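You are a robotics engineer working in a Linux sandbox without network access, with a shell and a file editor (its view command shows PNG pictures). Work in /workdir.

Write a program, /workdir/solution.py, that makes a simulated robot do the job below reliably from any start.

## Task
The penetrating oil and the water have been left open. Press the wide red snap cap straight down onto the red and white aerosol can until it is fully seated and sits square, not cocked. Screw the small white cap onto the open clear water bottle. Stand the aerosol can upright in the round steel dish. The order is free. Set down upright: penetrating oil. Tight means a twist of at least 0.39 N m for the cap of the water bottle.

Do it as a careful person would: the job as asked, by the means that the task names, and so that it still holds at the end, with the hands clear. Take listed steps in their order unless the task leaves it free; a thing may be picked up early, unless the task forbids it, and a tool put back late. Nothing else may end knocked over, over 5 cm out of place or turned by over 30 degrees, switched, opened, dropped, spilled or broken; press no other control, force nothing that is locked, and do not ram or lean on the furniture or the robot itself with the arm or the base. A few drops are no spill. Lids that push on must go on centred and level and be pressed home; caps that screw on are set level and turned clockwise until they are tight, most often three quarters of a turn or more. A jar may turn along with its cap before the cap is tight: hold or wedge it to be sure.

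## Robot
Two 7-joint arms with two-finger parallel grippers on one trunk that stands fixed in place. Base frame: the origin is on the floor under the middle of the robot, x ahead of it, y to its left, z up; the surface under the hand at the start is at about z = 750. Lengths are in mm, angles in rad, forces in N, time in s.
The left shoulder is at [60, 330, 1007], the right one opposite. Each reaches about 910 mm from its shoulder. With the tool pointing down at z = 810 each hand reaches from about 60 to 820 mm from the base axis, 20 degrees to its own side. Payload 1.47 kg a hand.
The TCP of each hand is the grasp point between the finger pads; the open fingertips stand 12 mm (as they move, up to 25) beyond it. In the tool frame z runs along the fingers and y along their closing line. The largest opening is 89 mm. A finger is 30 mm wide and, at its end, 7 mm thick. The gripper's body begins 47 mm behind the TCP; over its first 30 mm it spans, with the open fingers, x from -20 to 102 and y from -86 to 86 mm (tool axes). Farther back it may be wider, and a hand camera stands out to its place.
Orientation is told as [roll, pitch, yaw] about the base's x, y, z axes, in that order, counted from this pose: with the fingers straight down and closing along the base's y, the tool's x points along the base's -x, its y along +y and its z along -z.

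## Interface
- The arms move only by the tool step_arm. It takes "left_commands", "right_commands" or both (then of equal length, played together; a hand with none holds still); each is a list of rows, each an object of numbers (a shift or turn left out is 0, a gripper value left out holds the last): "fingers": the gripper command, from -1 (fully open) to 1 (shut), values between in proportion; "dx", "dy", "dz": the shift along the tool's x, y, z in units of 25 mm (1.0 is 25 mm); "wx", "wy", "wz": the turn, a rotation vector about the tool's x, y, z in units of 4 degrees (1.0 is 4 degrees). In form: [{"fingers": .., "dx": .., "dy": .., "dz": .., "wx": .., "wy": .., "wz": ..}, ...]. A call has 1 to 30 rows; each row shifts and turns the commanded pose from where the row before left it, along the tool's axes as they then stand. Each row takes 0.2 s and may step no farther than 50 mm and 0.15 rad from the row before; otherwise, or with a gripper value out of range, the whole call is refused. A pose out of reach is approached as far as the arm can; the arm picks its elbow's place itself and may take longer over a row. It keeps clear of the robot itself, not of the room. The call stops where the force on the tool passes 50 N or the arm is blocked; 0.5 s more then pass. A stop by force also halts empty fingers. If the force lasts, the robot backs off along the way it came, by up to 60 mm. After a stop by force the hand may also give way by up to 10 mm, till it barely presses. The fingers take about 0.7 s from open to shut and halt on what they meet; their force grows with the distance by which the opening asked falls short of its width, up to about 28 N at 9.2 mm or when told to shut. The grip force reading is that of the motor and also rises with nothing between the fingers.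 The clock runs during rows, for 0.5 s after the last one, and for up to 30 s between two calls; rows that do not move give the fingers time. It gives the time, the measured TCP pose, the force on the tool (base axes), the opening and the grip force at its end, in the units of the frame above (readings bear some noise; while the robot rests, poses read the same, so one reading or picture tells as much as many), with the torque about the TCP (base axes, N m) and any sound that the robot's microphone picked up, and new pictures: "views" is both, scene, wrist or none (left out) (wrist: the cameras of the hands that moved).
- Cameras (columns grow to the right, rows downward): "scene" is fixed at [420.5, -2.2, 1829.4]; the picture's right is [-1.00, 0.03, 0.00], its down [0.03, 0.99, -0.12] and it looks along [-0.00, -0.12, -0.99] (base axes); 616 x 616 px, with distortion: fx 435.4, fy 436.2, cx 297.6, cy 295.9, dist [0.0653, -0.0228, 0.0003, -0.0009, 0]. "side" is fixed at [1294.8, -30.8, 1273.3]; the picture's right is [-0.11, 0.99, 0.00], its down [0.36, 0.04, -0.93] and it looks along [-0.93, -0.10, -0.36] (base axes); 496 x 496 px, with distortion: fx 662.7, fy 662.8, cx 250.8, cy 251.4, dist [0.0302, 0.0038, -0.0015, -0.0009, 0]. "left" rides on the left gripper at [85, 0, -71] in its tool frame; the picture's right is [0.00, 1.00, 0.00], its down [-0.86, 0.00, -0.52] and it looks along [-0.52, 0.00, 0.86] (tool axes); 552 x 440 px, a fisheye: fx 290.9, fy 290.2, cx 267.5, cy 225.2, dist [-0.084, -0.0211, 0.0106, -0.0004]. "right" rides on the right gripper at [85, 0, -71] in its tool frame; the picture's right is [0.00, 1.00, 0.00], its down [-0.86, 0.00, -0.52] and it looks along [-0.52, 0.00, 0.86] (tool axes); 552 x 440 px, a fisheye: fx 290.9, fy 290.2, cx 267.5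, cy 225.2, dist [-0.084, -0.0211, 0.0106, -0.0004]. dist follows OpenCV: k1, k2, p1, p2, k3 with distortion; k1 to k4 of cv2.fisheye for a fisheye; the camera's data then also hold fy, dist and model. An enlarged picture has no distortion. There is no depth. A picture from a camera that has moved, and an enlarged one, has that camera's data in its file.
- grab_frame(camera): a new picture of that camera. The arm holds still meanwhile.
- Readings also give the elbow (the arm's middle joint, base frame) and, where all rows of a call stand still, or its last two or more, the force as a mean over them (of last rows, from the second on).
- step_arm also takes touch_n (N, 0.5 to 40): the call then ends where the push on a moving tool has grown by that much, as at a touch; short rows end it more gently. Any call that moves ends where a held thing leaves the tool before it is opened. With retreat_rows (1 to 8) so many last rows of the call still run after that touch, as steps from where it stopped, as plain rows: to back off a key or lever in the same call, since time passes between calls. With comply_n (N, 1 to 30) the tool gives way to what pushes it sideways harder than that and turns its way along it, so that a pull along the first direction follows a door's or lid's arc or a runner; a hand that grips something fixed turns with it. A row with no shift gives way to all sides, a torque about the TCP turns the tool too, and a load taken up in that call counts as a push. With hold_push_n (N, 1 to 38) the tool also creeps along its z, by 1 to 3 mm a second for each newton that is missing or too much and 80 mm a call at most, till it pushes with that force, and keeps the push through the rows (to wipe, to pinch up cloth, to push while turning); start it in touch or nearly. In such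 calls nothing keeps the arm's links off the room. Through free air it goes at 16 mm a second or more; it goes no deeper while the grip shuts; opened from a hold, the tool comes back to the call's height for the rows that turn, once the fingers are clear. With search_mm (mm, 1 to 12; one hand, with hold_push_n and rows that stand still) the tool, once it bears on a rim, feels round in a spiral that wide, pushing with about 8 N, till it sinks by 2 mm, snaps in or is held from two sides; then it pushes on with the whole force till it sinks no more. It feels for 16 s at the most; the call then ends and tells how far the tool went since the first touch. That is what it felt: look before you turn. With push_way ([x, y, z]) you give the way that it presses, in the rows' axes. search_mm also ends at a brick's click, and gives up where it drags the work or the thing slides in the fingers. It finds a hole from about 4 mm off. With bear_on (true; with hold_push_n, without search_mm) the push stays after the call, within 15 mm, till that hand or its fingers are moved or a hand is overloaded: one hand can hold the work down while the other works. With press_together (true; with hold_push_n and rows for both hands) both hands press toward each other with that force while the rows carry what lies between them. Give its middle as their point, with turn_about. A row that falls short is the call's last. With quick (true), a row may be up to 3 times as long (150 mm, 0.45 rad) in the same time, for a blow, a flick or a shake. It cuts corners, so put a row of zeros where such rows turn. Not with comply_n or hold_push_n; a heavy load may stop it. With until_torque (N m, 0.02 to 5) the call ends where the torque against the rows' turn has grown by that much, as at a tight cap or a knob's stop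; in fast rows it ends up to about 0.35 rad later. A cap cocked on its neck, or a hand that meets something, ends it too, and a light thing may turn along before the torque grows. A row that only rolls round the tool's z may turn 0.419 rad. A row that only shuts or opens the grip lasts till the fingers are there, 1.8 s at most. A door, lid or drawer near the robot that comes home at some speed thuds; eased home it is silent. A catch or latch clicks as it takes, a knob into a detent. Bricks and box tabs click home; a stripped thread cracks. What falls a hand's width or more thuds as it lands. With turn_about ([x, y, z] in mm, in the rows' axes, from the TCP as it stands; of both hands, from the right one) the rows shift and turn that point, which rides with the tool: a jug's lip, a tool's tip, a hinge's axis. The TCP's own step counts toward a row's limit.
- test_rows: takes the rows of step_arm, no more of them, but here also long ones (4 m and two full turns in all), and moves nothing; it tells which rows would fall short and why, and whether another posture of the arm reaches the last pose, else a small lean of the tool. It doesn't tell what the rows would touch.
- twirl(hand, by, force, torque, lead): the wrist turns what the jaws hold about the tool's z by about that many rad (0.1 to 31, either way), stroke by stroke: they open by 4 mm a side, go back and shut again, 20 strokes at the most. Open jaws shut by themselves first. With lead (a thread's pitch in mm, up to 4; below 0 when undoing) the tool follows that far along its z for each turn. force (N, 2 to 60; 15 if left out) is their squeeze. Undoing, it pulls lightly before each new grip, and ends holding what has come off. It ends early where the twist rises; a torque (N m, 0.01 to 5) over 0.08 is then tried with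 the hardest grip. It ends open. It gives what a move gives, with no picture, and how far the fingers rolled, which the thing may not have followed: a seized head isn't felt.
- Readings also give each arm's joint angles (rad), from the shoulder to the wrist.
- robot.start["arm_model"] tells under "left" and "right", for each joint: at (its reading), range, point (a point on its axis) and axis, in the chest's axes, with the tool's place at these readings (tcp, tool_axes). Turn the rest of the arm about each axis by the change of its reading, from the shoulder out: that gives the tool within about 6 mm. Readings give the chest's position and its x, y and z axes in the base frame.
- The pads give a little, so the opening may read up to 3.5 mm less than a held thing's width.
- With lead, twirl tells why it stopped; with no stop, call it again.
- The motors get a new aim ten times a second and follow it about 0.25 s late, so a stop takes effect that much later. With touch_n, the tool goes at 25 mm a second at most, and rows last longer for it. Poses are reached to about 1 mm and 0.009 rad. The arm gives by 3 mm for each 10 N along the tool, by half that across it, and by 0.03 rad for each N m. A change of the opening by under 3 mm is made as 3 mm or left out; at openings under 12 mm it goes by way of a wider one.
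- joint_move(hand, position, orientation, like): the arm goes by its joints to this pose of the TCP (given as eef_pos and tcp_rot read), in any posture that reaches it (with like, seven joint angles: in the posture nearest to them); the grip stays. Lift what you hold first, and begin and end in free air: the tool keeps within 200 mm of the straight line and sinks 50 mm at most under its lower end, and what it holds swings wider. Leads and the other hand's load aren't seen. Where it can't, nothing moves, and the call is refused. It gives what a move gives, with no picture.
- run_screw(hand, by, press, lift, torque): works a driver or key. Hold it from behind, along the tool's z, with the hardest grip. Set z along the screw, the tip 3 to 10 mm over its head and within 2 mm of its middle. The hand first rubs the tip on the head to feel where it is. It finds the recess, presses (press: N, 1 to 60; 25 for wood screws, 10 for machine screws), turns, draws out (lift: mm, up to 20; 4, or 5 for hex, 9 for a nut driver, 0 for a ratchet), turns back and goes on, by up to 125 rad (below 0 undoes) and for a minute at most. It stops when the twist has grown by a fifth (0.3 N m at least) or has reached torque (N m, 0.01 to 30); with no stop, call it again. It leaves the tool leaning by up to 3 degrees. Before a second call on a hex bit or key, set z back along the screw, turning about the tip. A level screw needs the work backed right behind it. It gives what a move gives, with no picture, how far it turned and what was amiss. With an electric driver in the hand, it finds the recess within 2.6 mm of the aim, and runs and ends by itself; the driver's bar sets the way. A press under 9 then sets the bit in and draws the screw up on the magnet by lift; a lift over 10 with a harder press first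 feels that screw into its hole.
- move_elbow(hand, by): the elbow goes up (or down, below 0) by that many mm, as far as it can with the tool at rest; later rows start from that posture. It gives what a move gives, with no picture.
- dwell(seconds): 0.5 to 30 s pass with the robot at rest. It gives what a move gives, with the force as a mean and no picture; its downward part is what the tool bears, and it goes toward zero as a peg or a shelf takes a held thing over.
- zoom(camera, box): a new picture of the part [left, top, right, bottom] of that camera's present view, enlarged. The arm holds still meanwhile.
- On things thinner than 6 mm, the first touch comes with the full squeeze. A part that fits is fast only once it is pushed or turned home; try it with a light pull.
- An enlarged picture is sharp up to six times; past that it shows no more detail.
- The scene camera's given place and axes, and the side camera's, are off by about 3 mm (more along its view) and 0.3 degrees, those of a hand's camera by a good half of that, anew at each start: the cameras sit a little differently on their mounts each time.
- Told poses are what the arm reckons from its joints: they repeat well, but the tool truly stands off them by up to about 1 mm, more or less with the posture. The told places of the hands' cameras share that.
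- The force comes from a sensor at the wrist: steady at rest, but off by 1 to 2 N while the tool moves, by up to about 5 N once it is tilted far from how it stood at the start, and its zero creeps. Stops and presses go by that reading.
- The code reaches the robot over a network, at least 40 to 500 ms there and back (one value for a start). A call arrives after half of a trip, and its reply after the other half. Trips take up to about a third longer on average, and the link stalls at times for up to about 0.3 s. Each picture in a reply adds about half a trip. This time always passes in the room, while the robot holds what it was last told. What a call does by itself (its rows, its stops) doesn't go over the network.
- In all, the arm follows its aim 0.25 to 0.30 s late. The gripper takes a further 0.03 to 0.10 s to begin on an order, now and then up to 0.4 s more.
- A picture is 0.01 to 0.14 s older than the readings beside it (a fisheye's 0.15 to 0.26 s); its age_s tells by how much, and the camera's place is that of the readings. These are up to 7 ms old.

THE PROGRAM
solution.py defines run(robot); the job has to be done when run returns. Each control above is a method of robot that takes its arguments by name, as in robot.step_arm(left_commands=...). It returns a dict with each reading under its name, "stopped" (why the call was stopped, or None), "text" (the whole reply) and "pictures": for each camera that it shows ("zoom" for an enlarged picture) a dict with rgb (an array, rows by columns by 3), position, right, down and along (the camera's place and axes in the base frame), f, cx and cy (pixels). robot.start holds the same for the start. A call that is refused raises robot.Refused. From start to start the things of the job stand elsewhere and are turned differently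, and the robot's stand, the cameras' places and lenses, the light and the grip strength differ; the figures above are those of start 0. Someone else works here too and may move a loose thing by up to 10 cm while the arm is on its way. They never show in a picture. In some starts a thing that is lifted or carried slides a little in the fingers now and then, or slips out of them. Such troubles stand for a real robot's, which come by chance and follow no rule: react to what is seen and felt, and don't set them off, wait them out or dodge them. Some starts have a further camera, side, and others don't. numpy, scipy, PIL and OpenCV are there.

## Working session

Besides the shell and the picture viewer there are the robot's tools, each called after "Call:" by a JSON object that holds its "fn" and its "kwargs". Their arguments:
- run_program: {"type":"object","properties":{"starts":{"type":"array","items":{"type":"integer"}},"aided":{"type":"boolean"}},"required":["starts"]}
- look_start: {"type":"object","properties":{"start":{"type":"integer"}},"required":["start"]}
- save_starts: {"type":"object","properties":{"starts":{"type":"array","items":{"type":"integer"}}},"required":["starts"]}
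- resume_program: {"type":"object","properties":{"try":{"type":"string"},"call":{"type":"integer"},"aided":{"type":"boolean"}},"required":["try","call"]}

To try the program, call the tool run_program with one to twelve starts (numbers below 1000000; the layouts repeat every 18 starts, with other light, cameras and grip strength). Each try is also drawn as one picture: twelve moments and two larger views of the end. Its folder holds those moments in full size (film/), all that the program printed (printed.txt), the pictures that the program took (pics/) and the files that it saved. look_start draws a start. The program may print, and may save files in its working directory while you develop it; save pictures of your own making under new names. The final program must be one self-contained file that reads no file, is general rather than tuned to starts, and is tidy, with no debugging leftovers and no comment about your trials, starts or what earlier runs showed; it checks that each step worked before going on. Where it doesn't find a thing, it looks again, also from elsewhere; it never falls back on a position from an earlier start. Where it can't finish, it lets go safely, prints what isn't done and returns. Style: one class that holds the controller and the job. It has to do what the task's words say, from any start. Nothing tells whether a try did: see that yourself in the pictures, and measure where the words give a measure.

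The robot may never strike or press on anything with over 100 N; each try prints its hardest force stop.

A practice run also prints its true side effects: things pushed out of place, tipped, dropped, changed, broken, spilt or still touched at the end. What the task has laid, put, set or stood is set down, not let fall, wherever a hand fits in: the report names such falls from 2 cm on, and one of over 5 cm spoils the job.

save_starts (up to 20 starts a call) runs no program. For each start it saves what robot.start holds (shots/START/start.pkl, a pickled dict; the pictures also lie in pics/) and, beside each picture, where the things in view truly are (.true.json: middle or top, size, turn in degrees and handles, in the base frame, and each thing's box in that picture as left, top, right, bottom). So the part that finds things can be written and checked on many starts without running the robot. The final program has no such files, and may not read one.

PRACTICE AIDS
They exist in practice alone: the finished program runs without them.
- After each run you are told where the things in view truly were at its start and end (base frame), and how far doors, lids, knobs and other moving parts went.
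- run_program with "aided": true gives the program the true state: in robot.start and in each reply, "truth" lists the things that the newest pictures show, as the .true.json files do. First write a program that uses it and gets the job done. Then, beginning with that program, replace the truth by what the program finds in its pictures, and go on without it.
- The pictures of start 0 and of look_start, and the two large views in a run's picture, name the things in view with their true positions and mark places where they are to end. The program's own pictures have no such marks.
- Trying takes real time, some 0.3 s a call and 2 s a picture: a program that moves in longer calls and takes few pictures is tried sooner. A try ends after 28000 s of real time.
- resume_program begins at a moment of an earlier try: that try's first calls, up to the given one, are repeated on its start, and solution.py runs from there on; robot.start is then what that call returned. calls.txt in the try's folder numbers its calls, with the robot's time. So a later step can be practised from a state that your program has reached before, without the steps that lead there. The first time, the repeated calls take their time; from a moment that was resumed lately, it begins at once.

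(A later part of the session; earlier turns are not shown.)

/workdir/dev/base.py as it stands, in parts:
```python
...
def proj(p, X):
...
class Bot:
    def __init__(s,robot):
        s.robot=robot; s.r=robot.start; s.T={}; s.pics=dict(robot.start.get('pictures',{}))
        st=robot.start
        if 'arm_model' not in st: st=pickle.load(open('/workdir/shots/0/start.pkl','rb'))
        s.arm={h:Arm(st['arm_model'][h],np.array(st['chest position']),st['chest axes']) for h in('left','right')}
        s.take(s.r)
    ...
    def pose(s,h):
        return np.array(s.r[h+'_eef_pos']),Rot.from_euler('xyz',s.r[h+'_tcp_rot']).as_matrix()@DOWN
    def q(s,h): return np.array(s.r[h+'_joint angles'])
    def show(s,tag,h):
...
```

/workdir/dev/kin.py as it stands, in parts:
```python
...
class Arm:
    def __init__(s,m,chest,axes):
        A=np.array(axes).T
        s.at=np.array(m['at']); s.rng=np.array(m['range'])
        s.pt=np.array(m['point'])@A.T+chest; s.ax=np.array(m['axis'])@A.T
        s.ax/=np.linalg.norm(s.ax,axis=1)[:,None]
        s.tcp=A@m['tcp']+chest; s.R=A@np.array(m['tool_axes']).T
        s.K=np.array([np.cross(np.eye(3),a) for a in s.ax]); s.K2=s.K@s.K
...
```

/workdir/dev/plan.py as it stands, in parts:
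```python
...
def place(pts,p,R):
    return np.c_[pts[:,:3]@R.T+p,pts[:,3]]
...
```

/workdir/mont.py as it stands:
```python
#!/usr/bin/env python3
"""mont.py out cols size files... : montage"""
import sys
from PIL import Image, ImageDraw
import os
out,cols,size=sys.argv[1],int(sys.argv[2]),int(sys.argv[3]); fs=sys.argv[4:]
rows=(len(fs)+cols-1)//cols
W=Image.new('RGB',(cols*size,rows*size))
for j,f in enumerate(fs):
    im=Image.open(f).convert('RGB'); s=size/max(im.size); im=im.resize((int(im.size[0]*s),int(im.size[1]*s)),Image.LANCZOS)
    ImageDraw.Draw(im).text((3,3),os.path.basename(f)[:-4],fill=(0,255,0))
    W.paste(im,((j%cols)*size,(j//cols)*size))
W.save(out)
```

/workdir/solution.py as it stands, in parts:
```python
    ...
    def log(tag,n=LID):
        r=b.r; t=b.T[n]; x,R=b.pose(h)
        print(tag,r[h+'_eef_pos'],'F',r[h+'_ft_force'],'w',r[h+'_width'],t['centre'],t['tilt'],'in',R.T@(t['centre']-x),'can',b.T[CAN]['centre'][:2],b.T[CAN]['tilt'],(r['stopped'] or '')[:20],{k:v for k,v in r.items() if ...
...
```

```bash
cd /workdir; cat runs/008_start5/solution.py; cut -c1-190 runs/008_start5/printed.txt | head -30; echo; cat runs/009_start5/solution.py | tail -32; head -12 runs/011_start23/log.txt | cut -c1-160; ./mont.py pics/m.png 3 480 shots/{1,2,6,9,10,13}/pics/000_scene.png
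```

```text
import sys; sys.path.insert(0,'/workdir/dev')
from plan import *
CAP='cap of the water bottle'; BOT='bottle of water'
def run(robot):
    b=Bot(robot); h='right'; g='left'
    b.pics=pickle.load(open('/workdir/shots/5/start.pkl','rb'))['pictures']
    def log(tag):
        r=b.r; t=b.T[CAP]; print(f"[{r['clock']}]",tag,r[h+'_eef_pos'],r[h+'_tcp_rot'],'F',r[h+'_ft_force'],'M',r[h+'_moment'],'LM',r[g+'_moment'][2],'w',r[h+'_width'],'cap',t['centre'],t['tilt'],t['yaw'],'bot',b.T[BOT]['yaw'],(r['stopped'] or '')[:70],{k:v for k,v in r.items() if k not in('text','truth','pictures','stopped','clock') and not k.startswith(('left_','right_','chest','stopped')) and 'joints allow' not in k})
    b.step(h,[{}]); log('zero')
    B=np.array(b.T[BOT]['centre'][:2])
    for i in range(4):
        b.step(h,[{'dz':-0.08}]); log('up2')
    b.grip(h,42); log('open')
    x,R=b.pose(h); R=frame(np.radians(150),0)
    b.step(h,[{'wz':-5.0}]*13); log('back')
    for i in range(2): b.go(h,np.r_[B,954]); log('go')
    b.grip(h,0); log('shut')
    for i in range(12):
        r=b.step(h,[{'wz':1.5,'dz':3.5/60/25}]*4,until_torque=0.5); log('turn')
        if r['stopped']: break
    b.zoom('side',np.r_[B,930],50)
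    b.take(robot.dwell(seconds=1)); log('dwell')
    for i in range(5):
        r=b.step(h,[{'wz':0.5}]+[{}]*2); log('nudge')
    b.grip(h,42); log('open')
    b.take(robot.twirl(hand=h,by=3.0,torque=0.55,lead=3.5)); log('twirl')
    b.step(h,[{'dz':-1}]*2); log('up')
    b.zoom('side',np.r_[B,930],50)
[63.1] zero [448.9, 85.0, 942.5] [0.007, -0.004, 1.578] F [-1.4, 2.1, 4.7] M [-0.12, 0.29, -0.04] LM 0.11 w 31.2 cap [448.0, 84.0, 934.0] 0 -153.0 bot -24.0  {}
[64.0] up2 [449.2, 84.6, 942.6] [0.009, -0.005, 1.578] F [-1.2, 2.7, 1.8] M [-0.04, 0.17, -0.02] LM 0.12 w 31.2 cap [449.0, 84.0, 934.0] 0 -153.0 bot -24.0  {}
[65.0] up2 [449.3, 84.4, 942.6] [0.01, -0.005, 1.579] F [-0.9, 3.1, 0.4] M [0.04, 0.12, -0.02] LM 0.12 w 31.2 cap [449.0, 83.0, 934.0] 0 -152.0 bot -24.0  {}
[66.0] up2 [449.3, 84.1, 942.7] [0.01, -0.005, 1.579] F [-0.3, 3.5, -2.3] M [0.1, 0.09, -0.02] LM 0.1 w 31.2 cap [448.0, 83.0, 934.0] 0 -152.0 bot -24.0  {}
[66.9] up2 [449.2, 83.8, 943.1] [0.012, -0.002, 1.579] F [-0.5, 3.4, -5.9] M [0.06, 0.01, -0.01] LM 0.12 w 31.2 cap [448.0, 83.0, 934.0] 0 -153.0 bot -24.0  {}
[68.9] open [449.0, 84.6, 942.6] [0.01, -0.002, 1.578] F [0.4, 0.3, 0.0] M [-0.05, 0.06, 0.0] LM 0.07 w 42.4 cap [448.0, 84.0, 934.0] 0 -153.0 bot -24.0  {}
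[72.3] back [449.8, 83.5, 947.2] [-0.001, -0.002, -0.167] F [0.3, 0.0, 0.0] M [0.0, 0.05, -0.01] LM 0.08 w 42.4 cap [448.0, 84.0, 934.0] 0 -153.0 bot -24.0  {}
[73.3] go [449.2, 83.8, 954.1] [-0.002, -0.002, -0.174] F [0.1, 0.3, 0.0] M [-0.04, 0.02, 0.0] LM 0.07 w 42.4 cap [448.0, 84.0, 934.0] 0 -153.0 bot -24.0  {}
[74.3] go [448.2, 83.8, 953.9] [-0.002, -0.002, -0.174] F [0.3, 0.2, -0.1] M [-0.03, 0.05, 0.0] LM 0.09 w 42.4 cap [448.0, 84.0, 934.0] 0 -153.0 bot -24.0  {}
[76.0] shut [448.2, 83.8, 954.0] [-0.002, -0.002, -0.174] F [0.6, 0.4, 0.2] M [-0.03, 0.07, 0.0] LM 0.09 w 31.5 cap [448.0, 84.0, 934.0] 0 -153.0 bot -24.0  {}
[77.8] turn [448.4, 84.2, 953.8] [-0.002, -0.004, -0.558] F [0.6, 0.5, 0.0] M [0.04, 0.07, -0.08] LM 0.14 w 31.5 cap [448.0, 84.0, 934.0] 0 -175.0 bot -25.0 stopped in row 4 (right hand): th
[80.0] dwell [448.3, 84.2, 953.8] [-0.002, -0.004, -0.557] F [0.6, 0.0, -0.1] M [0.04, 0.05, -0.11] LM 0.15 w 31.5 cap [448.0, 84.0, 934.0] 0 -174.0 bot -25.0  {}
[81.4] nudge [448.1, 84.2, 953.8] [-0.002, -0.003, -0.578] F [-0.1, -0.3, 0.3] M [-0.05, 0.01, 0.32] LM -0.24 w 31.5 cap [448.0, 84.0, 934.0] 0 -176.0 bot -26.0  {}
[82.8] nudge [447.8, 84.2, 953.7] [-0.002, -0.003, -0.606] F [0.3, -0.3, 0.1] M [-0.01, 0.1, 0.6] LM -0.56 w 31.5 cap [448.0, 84.0, 934.0] 0 -177.0 bot -26.0  {}
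[84.1] nudge [447.8, 84.3, 953.7] [-0.002, -0.004, -0.637] F [0.8, 0.0, 0.2] M [-0.04, 0.07, 0.66] LM -0.59 w 31.5 cap [448.0, 84.0, 934.0] 0 -179.0 bot -26.0  {}
[85.7] nudge [447.7, 84.4, 953.6] [-0.002, -0.004, -0.667] F [0.8, -0.3, -0.3] M [-0.04, 0.06, 0.71] LM -0.66 w 31.5 cap [448.0, 84.0, 934.0] 0 179.0 bot -26.0  {}
[87.0] nudge [447.7, 84.4, 953.7] [-0.003, -0.004, -0.705] F [0.9, -0.1, -0.1] M [-0.02, 0.06, 0.7] LM -0.67 w 31.5 cap [448.0, 84.0, 934.0] 0 177.0 bot -26.0  {}
[88.2] open [447.7, 84.4, 953.6] [-0.003, -0.004, -0.723] F [0.0, -0.4, 0.0] M [0.05, 0.01, 0.0] LM 0.12 w 41.6 cap [448.0, 85.0, 934.0] 0 179.0 bot -25.0  {}
[100.5] twirl [447.0, 84.9, 954.0] [-0.003, -0.007, -0.813] F [0.1, 0.2, -0.1] M [-0.04, 0.02, 0.0] LM 0.07 w 47.1 cap [448.0, 84.0, 934.0] 0 -180.0 bot -25.0 the twist at the wrist rose to 
[101.7] up [446.9, 84.7, 1003.5] [-0.005, -0.005, -0.813] F [0.9, -0.1, -0.2] M [0.0, 0.14, -0.01] LM 0.07 w 47.1 cap [448.0, 84.0, 934.0] 0 -180.0 bot -25.0  {}

import sys; sys.path.insert(0,'/workdir/dev')
from plan import *
CAP='cap of the water bottle'; BOT='bottle of water'
def run(robot):
    b=Bot(robot); h='right'; g='left'
    def log(tag):
        r=b.r; t=b.T[CAP]; x,R=b.pose(h)
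        print(tag,r[h+'_eef_pos'],'F',r[h+'_ft_force'],'cap',t['centre'],t['tilt'],'in',R.T@(t['centre']-x),'bot',b.T[BOT]['centre'][:2],b.T[BOT]['tilt'],(r['stopped'] or '')[:20],{k:v for k,v in r.items() if k not in('text','truth','pictures','stopped','clock') and not k.startswith(('left_','right_','chest','stopped')) and 'joints allow' not in k})
    b.step(h,[{}]); x,R=b.pose(h); B=np.array(b.T[BOT]['centre'][:2])
    x0=x+np.r_[B-b.T[CAP]['centre'][:2],-12]
    for off in (2,3,4,5,7):
        p=x0+R@[-off,0,0]
        b.go(h,p,R); b.go(h,p,R)
        b.step(h,[{'dz':0.08}]*12,touch_n=5); log('touch %d'%off)
        b.step(h,[{'dz':0.06}]*3+[{}]*2); log('  more')
        b.step(h,[{'dz':-0.3}]*3)
    p=x0+R@[-5,0,0]
    b.go(h,p,R); b.go(h,p,R)
    b.step(h,[{'dz':0.08}]*12,touch_n=3); log('touch')
    r=b.step(h,[{}]*3,hold_push_n=8,search_mm=7); log('search')
    b.step(h,[{}]*2); log('zero')
13.5 grip cap o z 778.2 w 31.6 27.6 [560.0, 30.0, 758.0] 0 in [ 0.68  0.15 20.2 ]  {}
  end cap o [560.0, 30.0, 758.0] 0
34.7 grip cap o z 777.7 w 31.6 27.4 [561.0, 29.0, 758.0] 0 in [ 0.7  -0.55 19.7 ]  {}
  end cap o [561.0, 30.0, 758.0] 0
57.4 grip lid z 779.2 w 58.8 25.1 [620.0, -90.0, 773.0] 0 in [-0.29 -0.    6.2 ]  {}
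  end lid [620.0, -89.0, 773.0] 0
79.2 grip lid z 778.9 w 58.8 23.6 [620.0, -89.0, 773.0] 0 in [0.31 0.19 5.9 ]  {}
  end lid [620.0, -88.0, 773.0] 0
102.9 grip penet z 857.2 w 65.2 28.2 [732.0, -65.0, 831.0] 0 in [-19.65   0.81  17.34]  {}
  end penet [733.0, -64.0, 831.0] 0
124.2 grip penet z 857.4 w 65.2 27.9 [734.0, -64.0, 831.0] 0 in [-18.98   0.62  18.45]  {}
  end penet [734.0, -63.0, 831.0] 0
```

View /workdir/pics/m.png

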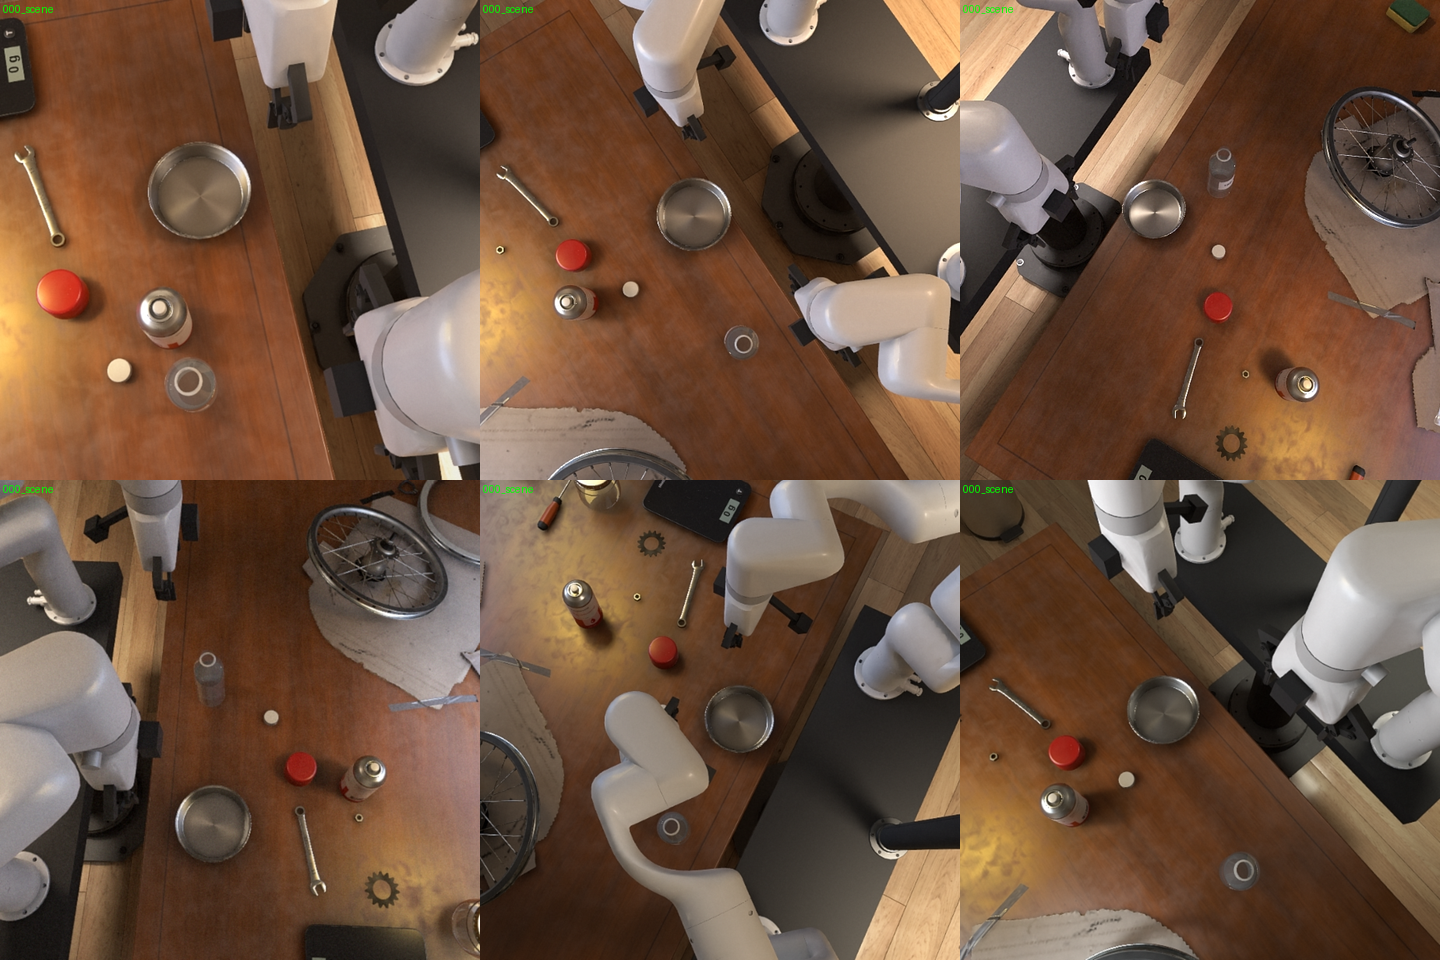

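Call:
{"fn": "save_starts", "kwargs": {"starts": [108,109,110,111,112,113,114,115,116,117,118,119,120,121,122,123,124,125]}}

```text
shots/108: start.pkl, pics/000_scene.true.json, pics/000_right.true.json, pics/000_left.true.json, pics/000_side.true.json
shots/109: start.pkl, pics/000_scene.true.json, pics/000_right.true.json, pics/000_left.true.json, pics/000_side.true.json
shots/110: start.pkl, pics/000_scene.true.json, pics/000_right.true.json, pics/000_left.true.json, pics/000_side.true.json
shots/111: start.pkl, pics/000_scene.true.json, pics/000_right.true.json, pics/000_left.true.json, pics/000_side.true.json
shots/112: start.pkl, pics/000_scene.true.json, pics/000_right.true.json, pics/000_left.true.json, pics/000_side.true.json
shots/113: start.pkl, pics/000_scene.true.json, pics/000_right.true.json, pics/000_left.true.json, pics/000_side.true.json
shots/114: start.pkl, pics/000_scene.true.json, pics/000_right.true.json, pics/000_left.true.json, pics/000_side.true.json
shots/115: start.pkl, pics/000_scene.true.json, pics/000_right.true.json, pics/000_left.true.json, pics/000_side.true.json
shots/116: start.pkl, pics/000_scene.true.json, pics/000_right.true.json, pics/000_left.true.json, pics/000_side.true.json
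shots/117: start.pkl, pics/000_scene.true.json, pics/000_right.true.json, pics/000_left.true.json, pics/000_side.true.json
shots/118: start.pkl, pics/000_scene.true.json, pics/000_right.true.json, pics/000_left.true.json, pics/000_side.true.json
shots/119: start.pkl, pics/000_scene.true.json, pics/000_right.true.json, pics/000_left.true.json, pics/000_side.true.json
shots/120: start.pkl, pics/000_scene.true.json, pics/000_right.true.json, pics/000_left.true.json, pics/000_side.true.json
shots/121: start.pkl, pics/000_scene.true.json, pics/000_right.true.json, pics/000_left.true.json, pics/000_side.true.json
shots/122: start.pkl, pics/000_scene.true.json, pics/000_right.true.json, pics/000_left.true.json, pics/000_side.true.json
shots/123: start.pkl, pics/000_scene.true.json, pics/000_right.true.json, pics/000_left.true.json, pics/000_side.true.json
shots/124: start.pkl, pics/000_scene.true.json, pics/000_right.true.json, pics/000_left.true.json, pics/000_side.true.json
shots/125: start.pkl, pics/000_scene.true.json, pics/000_right.true.json, pics/000_left.true.json, pics/000_side.true.json
```

Call:
{"fn": "save_starts", "kwargs": {"starts": [126,127,128,129,130,131,132,133,134,135,136,137,138,139,140,141,142,143]}}

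```text
shots/126: start.pkl, pics/000_scene.true.json, pics/000_right.true.json, pics/000_left.true.json, pics/000_side.true.json
shots/127: start.pkl, pics/000_scene.true.json, pics/000_right.true.json, pics/000_left.true.json, pics/000_side.true.json
shots/128: start.pkl, pics/000_scene.true.json, pics/000_right.true.json, pics/000_left.true.json, pics/000_side.true.json
shots/129: start.pkl, pics/000_scene.true.json, pics/000_right.true.json, pics/000_left.true.json, pics/000_side.true.json
shots/130: start.pkl, pics/000_scene.true.json, pics/000_right.true.json, pics/000_left.true.json, pics/000_side.true.json
shots/131: start.pkl, pics/000_scene.true.json, pics/000_right.true.json, pics/000_left.true.json, pics/000_side.true.json
shots/132: start.pkl, pics/000_scene.true.json, pics/000_right.true.json, pics/000_left.true.json, pics/000_side.true.json
shots/133: start.pkl, pics/000_scene.true.json, pics/000_right.true.json, pics/000_left.true.json, pics/000_side.true.json
shots/134: start.pkl, pics/000_scene.true.json, pics/000_right.true.json, pics/000_left.true.json, pics/000_side.true.json
shots/135: start.pkl, pics/000_scene.true.json, pics/000_right.true.json, pics/000_left.true.json, pics/000_side.true.json
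shots/136: start.pkl, pics/000_scene.true.json, pics/000_right.true.json, pics/000_left.true.json, pics/000_side.true.json
shots/137: start.pkl, pics/000_scene.true.json, pics/000_right.true.json, pics/000_left.true.json, pics/000_side.true.json
shots/138: start.pkl, pics/000_scene.true.json, pics/000_right.true.json, pics/000_left.true.json, pics/000_side.true.json
shots/139: start.pkl, pics/000_scene.true.json, pics/000_right.true.json, pics/000_left.true.json, pics/000_side.true.json
shots/140: start.pkl, pics/000_scene.true.json, pics/000_right.true.json, pics/000_left.true.json, pics/000_side.true.json
shots/141: start.pkl, pics/000_scene.true.json, pics/000_right.true.json, pics/000_left.true.json, pics/000_side.true.json
shots/142: start.pkl, pics/000_scene.true.json, pics/000_right.true.json, pics/000_left.true.json, pics/000_side.true.json
shots/143: start.pkl, pics/000_scene.true.json, pics/000_right.true.json, pics/000_left.true.json, pics/000_side.true.json
```

```bash
cd /workdir; cat > dev/clut.py <<'E'
import pickle,numpy as np,cv2,sys
from base import proj
from scipy import ndimage
out=[]
for i in [0,1,3,6,9,12,13,17,110,115,130,141]:
    s=pickle.load(open(f'/workdir/shots/{i}/start.pkl','rb')); p=s['pictures']['scene']
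    g=np.stack(np.meshgrid(np.arange(150,1100,4.),np.arange(-600,600,4.),750.,indexing='ij'),-1)[:,:,0]
    uv=proj(p,g).astype(np.float32)
    img=cv2.GaussianBlur(p['rgb'].astype(np.float32),(0,0),1.0)
    rgb=cv2.remap(img,uv[...,0],uv[...,1],cv2.INTER_LINEAR,borderValue=0)
    ok=rgb.sum(2)>0
    L=np.log(rgb+10)
    ch=L[...,0]-L[...,2]
    t=np.median(ch[ok&(ch>np.median(ch[ok]))])
    e=cv2.morphologyEx(L,cv2.MORPH_GRADIENT,np.ones((3,3))).max(2)
    bad=(ch<0.5*t)|(e>0.35)
    v=rgb.copy(); v[bad]=v[bad]*.4+[0,150,150]; v[~ok]=0
    out.append(v.astype(np.uint8))
m=np.vstack([np.hstack(out[i:i+4]) for i in (0,4,8)])
cv2.imwrite('/workdir/pics/m.png',m[...,::-1])
E
cd dev; python clut.py
```

```text
(no output)
```

View /workdir/pics/m.png

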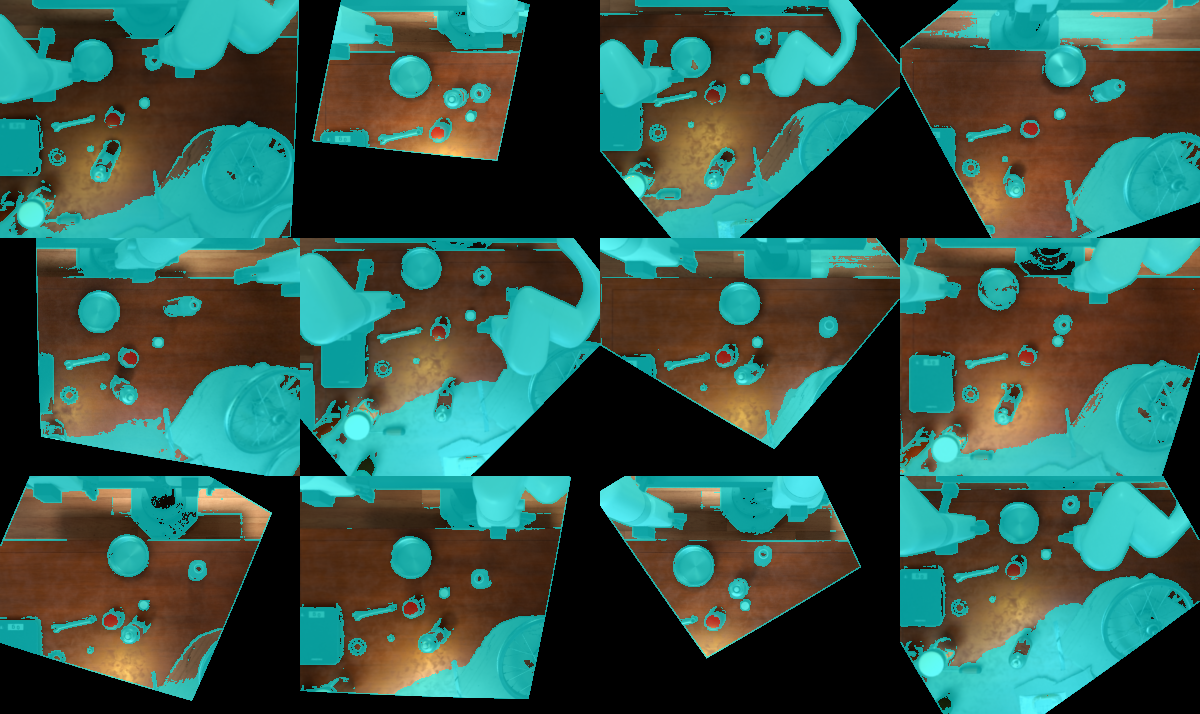

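```bash
cd /workdir; cat > dev/job.py <<'E'
"""Cap the water bottle, snap the lid onto the oil can and stand the can in the dish.

The job is a loop: survey the table, do one step, check it, clear the hands.  A step that goes wrong
raises RuntimeError; the hands then let go safely and the next survey shows what is left to do.

Lengths are in mm, angles in rad, forces in N.  A tool pose is (x, y, z, heading, tilt): the fingers lean
by the tilt from straight down toward the heading and always close along a level line.
"""
from types import SimpleNamespace

import cv2
import numpy as np
from scipy import ndimage, optimize
from scipy.spatial.transform import Rotation

HANDS = ('left', 'right')
TABLE = 750.0
UP = np.array([0.0, 0.0, 1.0])
RISE = np.array([0.0, 0.0, 1.0, 0.0, 0.0])
SPIN = np.array([0.0, 0.0, 0.0, 1.0, 0.0])
TOOL_DOWN = np.diag([-1.0, 1.0, -1.0])
OPEN = 89.0

# Each thing as steps of (radius, height of the step's top) from its foot up.
PROFILES = {
    'can': ((32.5, 136), (17, 161)),
    'lid': ((33, 45.5),),
    'capped can': ((33, 176),),
    'bottle': ((31, 145), (22, 165), (16, 188)),
    'cap': ((16, 16),),
    'capped bottle': ((31, 145), (22, 165), (16, 192)),
    'dish': ((75, 42),),
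}
# Height over the support's foot at which a thing's foot rests on it.
SEATS = {'can': 131.0, 'bottle': 179.0, 'dish': 14.0}
# Grasps of an upright thing: tilt in degrees, TCP height over the foot, TCP setback from the axis, cost.
GRASPS = {
    'cap': ((0, 29.5, 0, 0), (22, 32, 0, 1), (40, 32.5, 0, 2)),
    'lid': ((0, 31, 0, 0), (20, 31, 0, 0.3), (35, 31, 0, 0.8), (50, 32, 0, 1.5)),
    'can': ((0, 122, 0, 2), (65, 90, 7, 0), (78, 86, 4, 0.5)),
    'capped can': ((0, 136, 0, 0), (65, 92, 7, 0), (78, 88, 4, 0.5)),
    'bottle': ((-68, 112, -5, 0), (-58, 122, -9, 1), (-78, 118, -3, 0.5)),
}
THREAD_PITCH = 3.5
TIGHT, TIGHT_ENOUGH = 0.55, 0.45
LID_PRESS = 40.0
ROUNDS = 24


class Job:
    """The controller and the job."""

    def __init__(self, robot):
        self.robot = robot
        self.now = robot.start
        self.pictures = dict(robot.start['pictures'])
        self.random = np.random.default_rng(0)
        self.arms = {hand: self.arm_model(hand) for hand in HANDS}
        self.aim = {hand: self.tool(hand) for hand in HANDS}
        self.things = {}
        self.clearing = None
        self.snapped = False
        self.tight = False

    # ------------------------------------------------------------------ geometry

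    @staticmethod
    def bearing(heading):
        """Level unit vectors."""
        return np.stack([np.cos(heading), np.sin(heading), np.zeros_like(heading)], -1)

    def frame(self, pose):
        """The tool's axes, as columns, at these poses."""
        ahead, tilt = self.bearing(pose[..., 3]), pose[..., 4:5]
        x = np.cos(tilt) * ahead + np.sin(tilt) * UP
        z = np.sin(tilt) * ahead - np.cos(tilt) * UP
        return np.stack([x, np.cross(z, x), z], -1)

    @staticmethod
    def between(path, step, turn):
        """The paths (..., poses, 5) with poses filled in, at most a step and a turn apart."""
        filled = [path[..., :1, :]]
        for i in range(path.shape[-2] - 1):
            first, change = path[..., i:i + 1, :], np.diff(path[..., i:i + 2, :], axis=-2)
            need = max(np.linalg.norm(change[..., :3], axis=-1).max() / step,
                       np.linalg.norm(change[..., 3:], axis=-1).max() / turn)
            count = int(np.ceil(need - 1e-6))
            filled.append(first + change * np.linspace(0, 1, count + 1)[1:, None])
        return np.concatenate(filled, -2)

    @staticmethod
    def size(name):
        """A thing's radius and height."""
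        return PROFILES[name][0][0], PROFILES[name][-1][1]

    def foot(self, name):
        thing = self.things[name]
        return thing.centre - thing.axis * self.size(name)[1] / 2

    def upright(self, name):
        return self.things[name].axis[2] > 0.9

    def apart(self, one, other):
        return np.hypot(*(self.things[one].centre - self.things[other].centre)[:2])

    # ------------------------------------------------------------------ kinematics

    def arm_model(self, hand):
        model = self.now['arm_model'][hand]
        chest, axes = np.array(self.now['chest position']), np.array(self.now['chest axes'])
        points = np.array(model['point']) @ axes + chest
        lines = np.array(model['axis']) @ axes
        low, high = np.array(model['range']).T
        return SimpleNamespace(
            at=np.array(model['at']), low=low, high=high, points=points, shoulder=points[1],
            lines=lines / np.linalg.norm(lines, axis=1, keepdims=True),
            tcp=np.array(model['tcp']) @ axes + chest, frame=(np.array(model['tool_axes']) @ axes).T)

    def forward(self, hand, postures):
        """Tool places and axes, joint places and axes, and Jacobians for many postures."""
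        arm = self.arms[hand]
        turn, shift = np.tile(np.eye(3), (len(postures), 1, 1)), np.zeros((len(postures), 3))
        points, lines = [], []
        for point, line, angle in zip(arm.points, arm.lines, (postures - arm.at).T):
            points.append(turn @ point + shift)
            lines.append(turn @ line)
            turn = turn @ Rotation.from_rotvec(np.outer(angle, line)).as_matrix()
            shift = points[-1] - turn @ point
        tcp, points, lines = turn @ arm.tcp + shift, np.stack(points, 1), np.stack(lines, 1)
        jacobian = np.concatenate([np.cross(lines, tcp[:, None] - points) / 300, lines], 2).swapaxes(1, 2)
        return SimpleNamespace(tcp=tcp, frame=turn @ arm.frame, points=points, lines=lines, jacobian=jacobian)

    def inverse(self, hand, poses, postures, rounds):
        """Walk the postures to the poses by least joint motion, as the arm does; tell which arrived."""
        arm, frames = self.arms[hand], self.frame(poses)
        for _ in range(rounds):
            state = self.forward(hand, postures)
            trace = np.einsum('nij,nij->n', state.frame, frames)
            twist = np.cross(state.frame, frames, axis=1).sum(2) / np.sqrt(np.maximum(1 + trace, 1e-4))[:, None]
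            error = np.hstack([(poses[:, :3] - state.tcp) / 300, twist])
            miss = np.linalg.norm(error, axis=1, keepdims=True)
            error *= 0.5 / np.maximum(miss, 0.5)
            across = state.jacobian.swapaxes(1, 2)
            step = across @ np.linalg.solve(state.jacobian @ across + 1e-3 * np.eye(6), error[..., None])
            postures = np.clip(postures + step[..., 0], arm.low, arm.high)
        return postures, miss[:, 0] < 0.006

    # ------------------------------------------------------------------ clearances

    @staticmethod
    def hand_balls(width):
        """The hand as balls (x, y, z, radius) in tool axes: 8 for the fingers, then the body, the wrist last."""
        side, tip = width / 2, 25.5 - 13.5 * (width / OPEN) ** 2.8
        finger = np.array([(7, side + 4, tip - 8, 10), (-7, side + 4, tip - 8, 10),
                           (0, side + 7, tip - 28, 16), (0, side + 15, tip - 50, 14)])
        pair = np.array([(0, 42 + 0.4 * width, -35 - 0.35 * width, 12), (0, 30, -68, 24),
                         (0, 22, -95, 31), (0, 10, -130, 38)])
        middle = [(0, 0, -68, 24), (-42, 0, -91, 22), (-42, 0, -109, 22), (92, 0, -83, 24), (60, 0, -108, 14),
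                  (0, 0, -170, 42), (0, 0, -210, 40), (0, 0, -245, 40)]
        mirror = (1, -1, 1, 1)
        return np.vstack([finger, finger * mirror, pair, pair * mirror, middle])

    @staticmethod
    def placed(balls, places, frames):
        """Balls given in tool axes, in the base frame for each tool place."""
        centres = balls[..., :3] @ frames.swapaxes(-1, -2) + places[..., None, :]
        return np.concatenate([centres, np.broadcast_to(balls[..., 3:], centres.shape[:-1] + (1,))], -1)

    @staticmethod
    def arm_balls(state):
        """The upper arm (4 balls), the forearm (6) and the wrist (2) for each posture."""
        shoulder, elbow, wrist = state.points[:, 1], state.points[:, 3], state.points[:, 5]
        back = state.lines[:, 4] * np.sign(np.sum((elbow - wrist) * state.lines[:, 4], 1, keepdims=True))
        balls = [(shoulder + (elbow - shoulder) * part, 62) for part in (0, 0.33, 0.66, 1)]
        balls += [(wrist + back * length, 55) for length in (342, 275, 205, 155, 100, 50)]
        balls += [(wrist + state.lines[:, 5] * side, 45) for side in (-25, 25)]
        return np.stack([np.c_[centre, np.full(len(centre), radius)] for centre, radius in balls], 1)

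    def body_balls(self, hand, posture):
        state = self.forward(hand, np.atleast_2d(posture))
        return np.hstack([self.arm_balls(state), self.placed(self.hand_balls(OPEN), state.tcp, state.frame)])

    def posts(self, skip):
        """The things as upright cylinders (x, y, radius, top)."""
        posts = [(0, 0, 40, 2000)]
        for name, thing in self.things.items():
            if name in skip:
                continue
            radius, height = self.size(name)
            if self.upright(name):
                posts += [(*thing.centre[:2], step, self.foot(name)[2] + top) for step, top in PROFILES[name]]
            else:
                posts += [(*(thing.centre + thing.axis * along)[:2], 1.2 * radius, TABLE + 2 * radius)
                          for along in np.linspace(-0.35, 0.35, 4) * height]
        return posts

    @staticmethod
    def ramp(value, easy, least):
        """No cost from easy up, rising to 6 at the least value allowed."""
        return np.where(value < least, np.inf, 6 * (np.maximum(easy - value, 0) / (easy - least)) ** 2)

    def room_cost(self, balls, skip=(), easy=40):
        """The cost of each set of balls for its nearness to the things and for passing low over clutter."""
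        x, y, z, radius = np.moveaxis(balls.reshape(len(balls), -1, 4), -1, 0).astype(np.float32)
        gap = np.full(len(balls), np.inf)
        for post_x, post_y, post_radius, top in self.posts(skip):
            out, over = np.hypot(x - post_x, y - post_y) - post_radius, z - top
            distance = np.where((out > 0) & (over > 0), np.hypot(out, over), np.maximum(out, over))
            gap = np.minimum(gap, (distance - radius).min(1))
        within = np.clip((radius + 15 - self.free_room(x, y)) / 40, 0, 1)
        low = np.clip((TABLE + 220 - z + radius) / 150, 0, 1)
        return self.ramp(gap, easy, 8) + 8 * (within * low).max(1)

    @staticmethod
    def ball_gap(balls, others):
        """The least gap between each set of balls (postures, balls, 4) and the other balls."""
        gap = np.full(len(balls), np.inf)
        for other in np.moveaxis(others, -2, 0):
            other = other[..., None, :]
            distance = np.linalg.norm(balls[..., :3] - other[..., :3], axis=-1) - balls[..., 3] - other[..., 3]
            gap = np.minimum(gap, distance.min(1))
        return gap

    def posture_cost(self, hand, postures, others):
        """The cost of postures for strain and for nearness to the room, the own body and the other arm."""
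        arm, state = self.arms[hand], self.forward(hand, postures)
        links, tool = self.arm_balls(state), self.placed(self.hand_balls(OPEN), state.tcp, state.frame)
        moving = np.hstack([links[:, 4:], tool[:, 8:]])
        column = np.array([(*(arm.shoulder - UP * depth), 70) for depth in (0, 80, 160, 240)])
        own = np.minimum(self.ball_gap(moving[:, 3:], column), self.ball_gap(tool[:, :-3], links[:, :8]))
        slack = np.minimum(postures - arm.low, arm.high - postures).min(1)
        agility = np.linalg.eigvalsh(state.jacobian @ state.jacobian.swapaxes(1, 2))[:, 0].clip(0) ** 0.5
        return (self.ramp(slack, 0.55, 0.15) + self.ramp(agility, 0.24, 0.09) + self.ramp(own, 70, 20)
                + self.ramp(self.ball_gap(np.hstack([links, tool]), others), 60, 12)
                + self.ramp((moving[..., 2] - moving[..., 3]).min(1) - TABLE, 30, 8)
                + self.room_cost(links[:, 2:], easy=80))

    def sweep_cost(self, paths, balls, skip):
        """The room cost of balls, given in tool axes, along each path."""
        poses = self.between(paths, 45, 0.4)
        return self.room_cost(self.placed(balls, poses[..., :3], self.frame(poses)), skip)

    # ------------------------------------------------------------------ planning

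    def other_arm(self, hand):
        other = HANDS[hand == 'left']
        return self.body_balls(other, self.joints(other))[0]

    def choose(self, hand, paths, costs, others=None):
        """Of many tool paths, the cheapest that the arm can follow, with the postures along it; or None."""
        arm = self.arms[hand]
        others = self.other_arm(hand) if others is None else others
        wrist = paths[..., :3] - 247 * self.frame(paths)[..., 2]
        stretch = np.linalg.norm(wrist - arm.shoulder, axis=-1)
        rough = costs + self.ramp(-stretch.max(1), -600, -720) + self.ramp(stretch.min(1), 300, 150)
        index = np.argsort(rough)[:min(120, np.isfinite(rough).sum())].repeat(6)
        if not len(index):
            return None
        poses = self.between(paths[index], 90, 0.45)
        postures = self.random.uniform((-1.5, -0.5, -1, 1.2, -2.3, -0.8, -2.5), (1.5, 0.5, 1, 1.9, 2.3, 1.7, 2.5),
                                       (len(index), 7))
        worst, trail = np.zeros(len(index)), np.zeros(poses.shape[:2] + (7,))
        for i in range(poses.shape[1]):
            alive = np.flatnonzero(np.isfinite(worst))
            if not len(alive):
                return None
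            postures[alive], arrived = self.inverse(hand, poses[alive, i], postures[alive], 5 if i else 30)
            cost = np.where(arrived, self.posture_cost(hand, postures[alive], others), np.inf)
            worst[alive], trail[:, i] = np.maximum(worst[alive], cost), postures
        total = costs[index] + worst + 0.25 * np.linalg.norm(trail[:, 0] - self.joints(hand), axis=1)
        best = total.argmin()
        if not np.isfinite(total[best]):
            return None
        return SimpleNamespace(hand=hand, path=paths[index[best]], postures=trail[best], cost=total[best])

    @staticmethod
    def cheapest(plans):
        return min((plan for plan in plans if plan), key=lambda plan: plan.cost, default=None)

    def grasps(self, name, count, steep=False):
        """Random grasp poses for an upright thing, and their costs."""
        styles = np.array(GRASPS[name][:1] if steep else GRASPS[name], float)
        tilt, height, setback, cost = self.random.choice(styles, count).T
        heading = self.random.uniform(-np.pi, np.pi, count)
        places = self.foot(name) + np.outer(height, UP) - setback[:, None] * self.bearing(heading)
        return np.c_[places, heading, np.radians(tilt)], cost

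    def opening(self, name):
        return min(OPEN, 2 * self.size(name)[0] + 24)

    def load_balls(self, name, grasps):
        """The thing's surface as small balls in the tool axes of each grasp."""
        thing, (radius, height) = self.things[name], self.size(name)
        side = np.cross(thing.axis, UP) if abs(thing.axis[2]) < 0.9 else np.array([1.0, 0, 0])
        ring = self.bearing(np.arange(6) * np.pi / 3)[:, :2] @ [side, np.cross(thing.axis, side)] * radius
        points = np.vstack([thing.centre + ring + thing.axis * part * height for part in (-0.5, 0, 0.5)])
        local = (points - grasps[:, None, :3]) @ self.frame(grasps)
        return np.concatenate([local, np.zeros(local.shape[:2] + (1,))], -1)[:, None]

    def plan_carry(self, name, grasps, goals, lifts, costs, support=None, aside=0.0, hands=HANDS, others=None):
        """The best way to carry a thing from one of the grasps to its goal pose, at its lift over the grasp.

        The path's poses: entry, hover, grasp, lifted, raised, beside the goal, over it, goal, exit.
        """
        top = self.things[name].centre[2] + max(self.size(name)[1] * abs(self.things[name].axis[2]) / 2,
                                                self.size(name)[0] * (1 - abs(self.things[name].axis[2])))
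        hover = grasps.copy()
        hover[:, 2] = top + 55
        over = goals.copy()
        over[:, 2] = grasps[:, 2] + lifts
        beside = over - aside * np.c_[self.bearing(over[:, 3]), np.zeros((len(over), 2))]
        lifted = grasps + np.minimum(lifts, 30)[:, None] * RISE
        lean = self.random.choice((0, 0.5), len(grasps)) * (lifts > 100)
        raised = grasps + lifts[:, None] * RISE
        raised += lean[:, None] * (beside - raised)
        entry, leave = raised.copy(), goals.copy()
        entry[:, 2] = np.maximum(hover[:, 2], TABLE + 200)
        entry[:, 4] = grasps[:, 4]
        leave[:, 2] = np.maximum(goals[:, 2] + hover[:, 2] - grasps[:, 2], TABLE + 200)
        paths = np.stack([entry, hover, grasps, lifted, raised, beside, over, goals, leave], 1)
        hand = self.hand_balls(self.opening(name))
        costs = (costs + np.linalg.norm(np.diff(paths[:, 2:8, :3], axis=1), axis=2).sum(1) / 150
                 + 0.5 * np.abs(goals[:, 3] - grasps[:, 3])
                 + np.maximum(self.sweep_cost(paths[:, :7], hand, [name]),
                              self.sweep_cost(paths[:, 6:], hand, [name, support]))
                 + self.sweep_cost(paths[:, 3:7], self.load_balls(name, grasps), [name]) / 3)
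        plan = self.cheapest(self.choose(hand, paths, costs, others) for hand in hands)
        if plan:
            plan.name = name
        return plan

    def moved_grasps(self, name, grasps, feet, swing):
        """The poses that the grasps have when the upright thing stands on these feet, turned by up to a swing."""
        turn = self.random.uniform(-swing, swing, len(grasps))
        offsets = Rotation.from_rotvec(np.outer(turn, UP)).apply(grasps[:, :3] - self.foot(name))
        return np.c_[feet + offsets, grasps[:, 3] + turn, grasps[:, 4]]

    def plan_onto(self, name, support, aside, steep, **options):
        """The best way to set a thing on its support."""
        grasps, costs = self.grasps(name, 700, steep)
        goals = self.moved_grasps(name, grasps, self.foot(support) + SEATS[support] * UP, 1.3)
        lift = self.foot(support)[2] + self.size(support)[1] + 20 - self.foot(name)[2]
        lifts = np.full(len(grasps), max(lift, 20))
        return self.plan_carry(name, grasps, goals, lifts, costs, support, aside, **options)

    def free_spots(self, name, count, wish):
        """Random bare spots on the table for a thing, and their costs; wish gives a further cost of places."""
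        centres = np.array([thing.centre for thing in self.things.values()])
        low, high = centres.min(0) + (50, -120, 0), centres.max(0) + (60, 120, 0)
        spots = self.random.uniform(low, high, (4000, 3)) * (1, 1, 0) + TABLE * UP
        radius = self.size(name)[0]
        costs = wish(spots) + self.ramp(self.free_room(spots[:, 0], spots[:, 1]) - radius, 50, 12)
        for other, thing in self.things.items():
            if other != name:
                gap = np.hypot(*(spots - thing.centre)[:, :2].T) - radius - self.size(other)[0]
                costs += self.ramp(gap, 130 if self.size(other)[1] > 100 else 45, 20)
        best = self.random.choice(np.argsort(costs)[:150], count)
        return spots[best], costs[best]

    def reach_cost(self, spots, hands=HANDS):
        """The cost of places for being hard to reach from straight above."""
        reach = np.min([np.hypot(*(spots - self.arms[hand].shoulder)[:, :2].T) for hand in hands], 0)
        return self.ramp(-reach, -520, -640)

    def plan_shift(self, name, wish):
        """The best way to set an upright thing on a bare spot."""
        grasps, costs = self.grasps(name, 1500)
        spots, spot_costs = self.free_spots(name, len(grasps), wish)
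        lifts = self.random.choice((18, 18, 65, 205), len(grasps))
        goals = self.moved_grasps(name, grasps, spots, 1.3)
        return self.plan_carry(name, grasps, goals, lifts, costs + spot_costs + lifts / 25)

    def plan_hold(self, turner, holder):
        """Plans for one hand to watch and turn over the bottle's neck and for the other to hold the bottle."""
        foot = self.foot('bottle')
        outward = np.arctan2(*(foot - self.arms[turner].shoulder)[1::-1])
        turns = [(265, 1.57), (265, -1.57), (207, -1.57), (207, 1.57)]
        path = np.array([(*(foot + height * UP), outward + turn, 0) for height, turn in turns])
        watch = self.choose(turner, np.tile(path, (8, 1, 1)), np.zeros(8))
        if not watch:
            return None
        grasps, costs = self.grasps('bottle', 400)
        ready = grasps + 85 * np.c_[self.bearing(grasps[:, 3]), np.zeros((len(grasps), 2))]
        paths = np.stack([ready + 150 * RISE, ready, grasps], 1)
        costs = costs + self.sweep_cost(paths, self.hand_balls(OPEN), ['bottle'])
        if 'cap' in self.things:
            column = np.array([(*(self.things['cap'].centre + height * UP), 55) for height in range(40, 260, 50)])
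            tool = self.placed(self.hand_balls(OPEN), grasps[:, :3], self.frame(grasps))
            costs += self.ramp(self.ball_gap(tool, column), 70, 10)
        turning = self.body_balls(turner, watch.postures[::3])
        hold = self.choose(holder, paths, costs, turning[:, list(range(12)) + [-3, -2, -1]].reshape(-1, 4))
        if not hold:
            return None
        plan = SimpleNamespace(watch=watch, hold=hold, carry=None, cost=watch.cost + hold.cost)
        if 'cap' in self.things:
            holding = self.body_balls(holder, hold.postures[-1])[0]
            plan.carry = self.plan_onto('cap', 'bottle', 0, True, hands=[turner], others=holding)
            if not plan.carry:
                return None
            plan.cost += plan.carry.cost
        return plan

    def joints(self, hand):
        return np.array(self.now[hand + '_joint angles'])

    def tool(self, hand):
        """The measured place and axes of the tool."""
        turn = Rotation.from_euler('xyz', self.now[hand + '_tcp_rot']).as_matrix()
        return np.array(self.now[hand + '_eef_pos']), turn @ TOOL_DOWN

    def free_room(self, x, y):
        return np.full(np.shape(x), 300.0)


def run(robot):
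    Job(robot).run()
E
cat > dev/tplan.py <<'E'
import sys,pickle,json,time,numpy as np
from types import SimpleNamespace as NS
from job import *
np.set_printoptions(precision=2,suppress=True,linewidth=170)
NAMES={'penetrating oil can':'can','lid':'lid','cap of the water bottle':'cap','bottle of water':'bottle','steel parts dish':'dish'}
CAPS={1:(610,80),4:(660,-20),7:(660,30),9:(560,30),11:(660,30),16:(660,-20),17:(560,30)}
def truth(i):
    T={}
    for j in (i%18,108+i%18,126+i%18):
      for c in ('scene','side','left','right'):
        try: t=json.load(open(f'/workdir/shots/{j}/pics/000_{c}.true.json'))
        except FileNotFoundError: continue
        for x in (t if isinstance(t,list) else t['things']):
            if x['name'] in NAMES: T[NAMES[x['name']]]=np.array(x['centre'])
    if 'cap' not in T: T['cap']=np.r_[CAPS[i%18],758.]
    if 'lid' not in T: T['lid']=T['cap']+(60,-120,15)
    return T
def make(i):
    s=pickle.load(open(f'/workdir/shots/{i}/start.pkl','rb')); J=Job(NS(start=s))
    J.things={n:NS(centre=np.r_[c[:2],TABLE+J.size(n)[1]/2],axis=UP) for n,c in truth(i).items()}
    for h,y in (('left',520),('right',-520)):
        az=np.arctan2(y-J.arms[h].shoulder[1],240)
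        q,ok=J.inverse(h,np.array([[300,y,1130,az,0.]]),np.array([[0,0,0,1.5,0,1.5,0.]]),40); s[h+'_joint angles']=q[0]
    return J
def show(tag,p):
    if not p: print('  ',tag,None); return
    g=p.path[2]; e=p.path[-2]
    print('  ',tag,p.hand,'cost %.1f'%p.cost,'head %d tilt %d'%tuple(np.degrees(g[3:])),'->',e[:2].round(),'%d'%np.degrees(e[3]),'lift %d'%(p.path[min(4,len(p.path)-1),2]-g[2]),p.postures[0])
if __name__=='__main__':
  for i in map(int,sys.argv[1:]):
    J=make(i); t=time.time(); print(i,{n:t.centre[:2].astype(int).tolist() for n,t in J.things.items()})
    for a,b in (HANDS,HANDS[::-1]):
        p=J.plan_hold(a,b)
        if p: print('   turner',a,'%.1f'%p.cost,'watch %.1f'%p.watch.cost,'carry %.1f'%p.carry.cost); show('hold',p.hold)
    print('   t %.1f'%(time.time()-t)); t=time.time()
    show('lid',J.plan_onto('lid','can',85,False)); 
    D=J.things['dish'].centre
    show('shift',J.plan_shift('can',lambda s:J.reach_cost(s)+np.hypot(*(s-D)[:,:2].T)/40)); print('   t %.1f'%(time.time()-t))
E
cd dev; python tplan.py 0 1 2 6
```

```text
0 {'can': [791, -176], 'bottle': [397, 17], 'dish': [392, -219], 'lid': [620, -140], 'cap': [560, -20]}
   turner left 8.4 watch 0.4 carry 5.3
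   hold right cost 2.7 head -168 tilt -58 -> [305.  -2.] -168 lift 0 [ 0.88 -0.58  0.32  2.68 -1.12  0.71 -1.36]
   turner right 7.8 watch 0.5 carry 6.5
   hold left cost 0.8 head 92 tilt -68 -> [393. 107.] 92 lift 0 [ 0.07 -0.36 -0.02  2.61  1.32  1.25  0.95]
   t 1.8
   lid right cost 4.6 head -24 tilt 35 -> [ 791. -176.] -25 lift 181 [-0.1   0.39  0.6   1.8  -0.99  0.82  1.48]
   shift right cost 7.9 head 66 tilt 65 -> [ 520. -306.] 108 lift 18 [-0.6   0.97  0.94  1.36  0.53  0.69 -1.63]
   t 1.8
1 {'can': [531, 33], 'bottle': [512, 126], 'dish': [451, -148], 'cap': [610, 80], 'lid': [670, -40]}
   turner left 13.4 watch 0.4 carry 9.3
   hold right cost 3.8 head 153 tilt -68 -> [431. 166.] 153 lift 0 [ 0.94  0.67  0.53  1.4  -1.4   1.76 -1.03]
   t 0.9
   lid right cost 4.3 head 100 tilt 0 -> [531.  33.] 117 lift 181 [ 0.27  0.6   0.3   1.29 -0.17  1.28 -1.34]
   shift right cost 8.1 head 89 tilt 65 -> [ 599. -172.] 85 lift 18 [ 0.03  0.27  0.36  2.04  1.39  0.94 -2.16]
   t 2.0
2 {'can': [758, -50], 'bottle': [532, 188], 'dish': [470, -75], 'lid': [720, -140], 'cap': [660, -20]}
   turner left 9.3 watch 0.4 carry 8.3
   hold right cost 0.6 head -175 tilt -68 -> [442. 180.] -175 lift 0 [ 0.72  0.33  0.54  1.89 -1.61  1.11 -1.07]
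   t 0.6
   lid right cost 5.2 head 80 tilt 50 -> [758. -50.] 71 lift 181 [-0.46  0.77  0.75  1.44  0.45  0.9  -1.59]
   shift left cost 11.6 head -2 tilt 65 -> [ 576. -201.] 18 lift 65 [ 0.21  0.77  0.53  1.4  -1.87  0.69  1.83]
   t 1.8
6 {'can': [883, -157], 'bottle': [532, 182], 'dish': [428, 42], 'lid': [670, -90], 'cap': [610, 30]}
   turner left 6.2 watch 0.4 carry 5.1
   hold right cost 0.7 head 171 tilt -68 -> [443. 195.] 171 lift 0 [ 0.87  0.53  0.51  1.62 -1.5   1.42 -1.09]
   t 0.7
   lid right cost 5.7 head -8 tilt 50 -> [ 883. -157.] -3 lift 181 [ 1.1   0.65 -0.87  1.86  0.01  0.06  0.63]
   shift right cost 12.3 head 47 tilt 65 -> [551. -76.] 87 lift 65 [-0.4   1.19  1.02  1.1   0.07  0.36 -1.15]
   t 1.3
```

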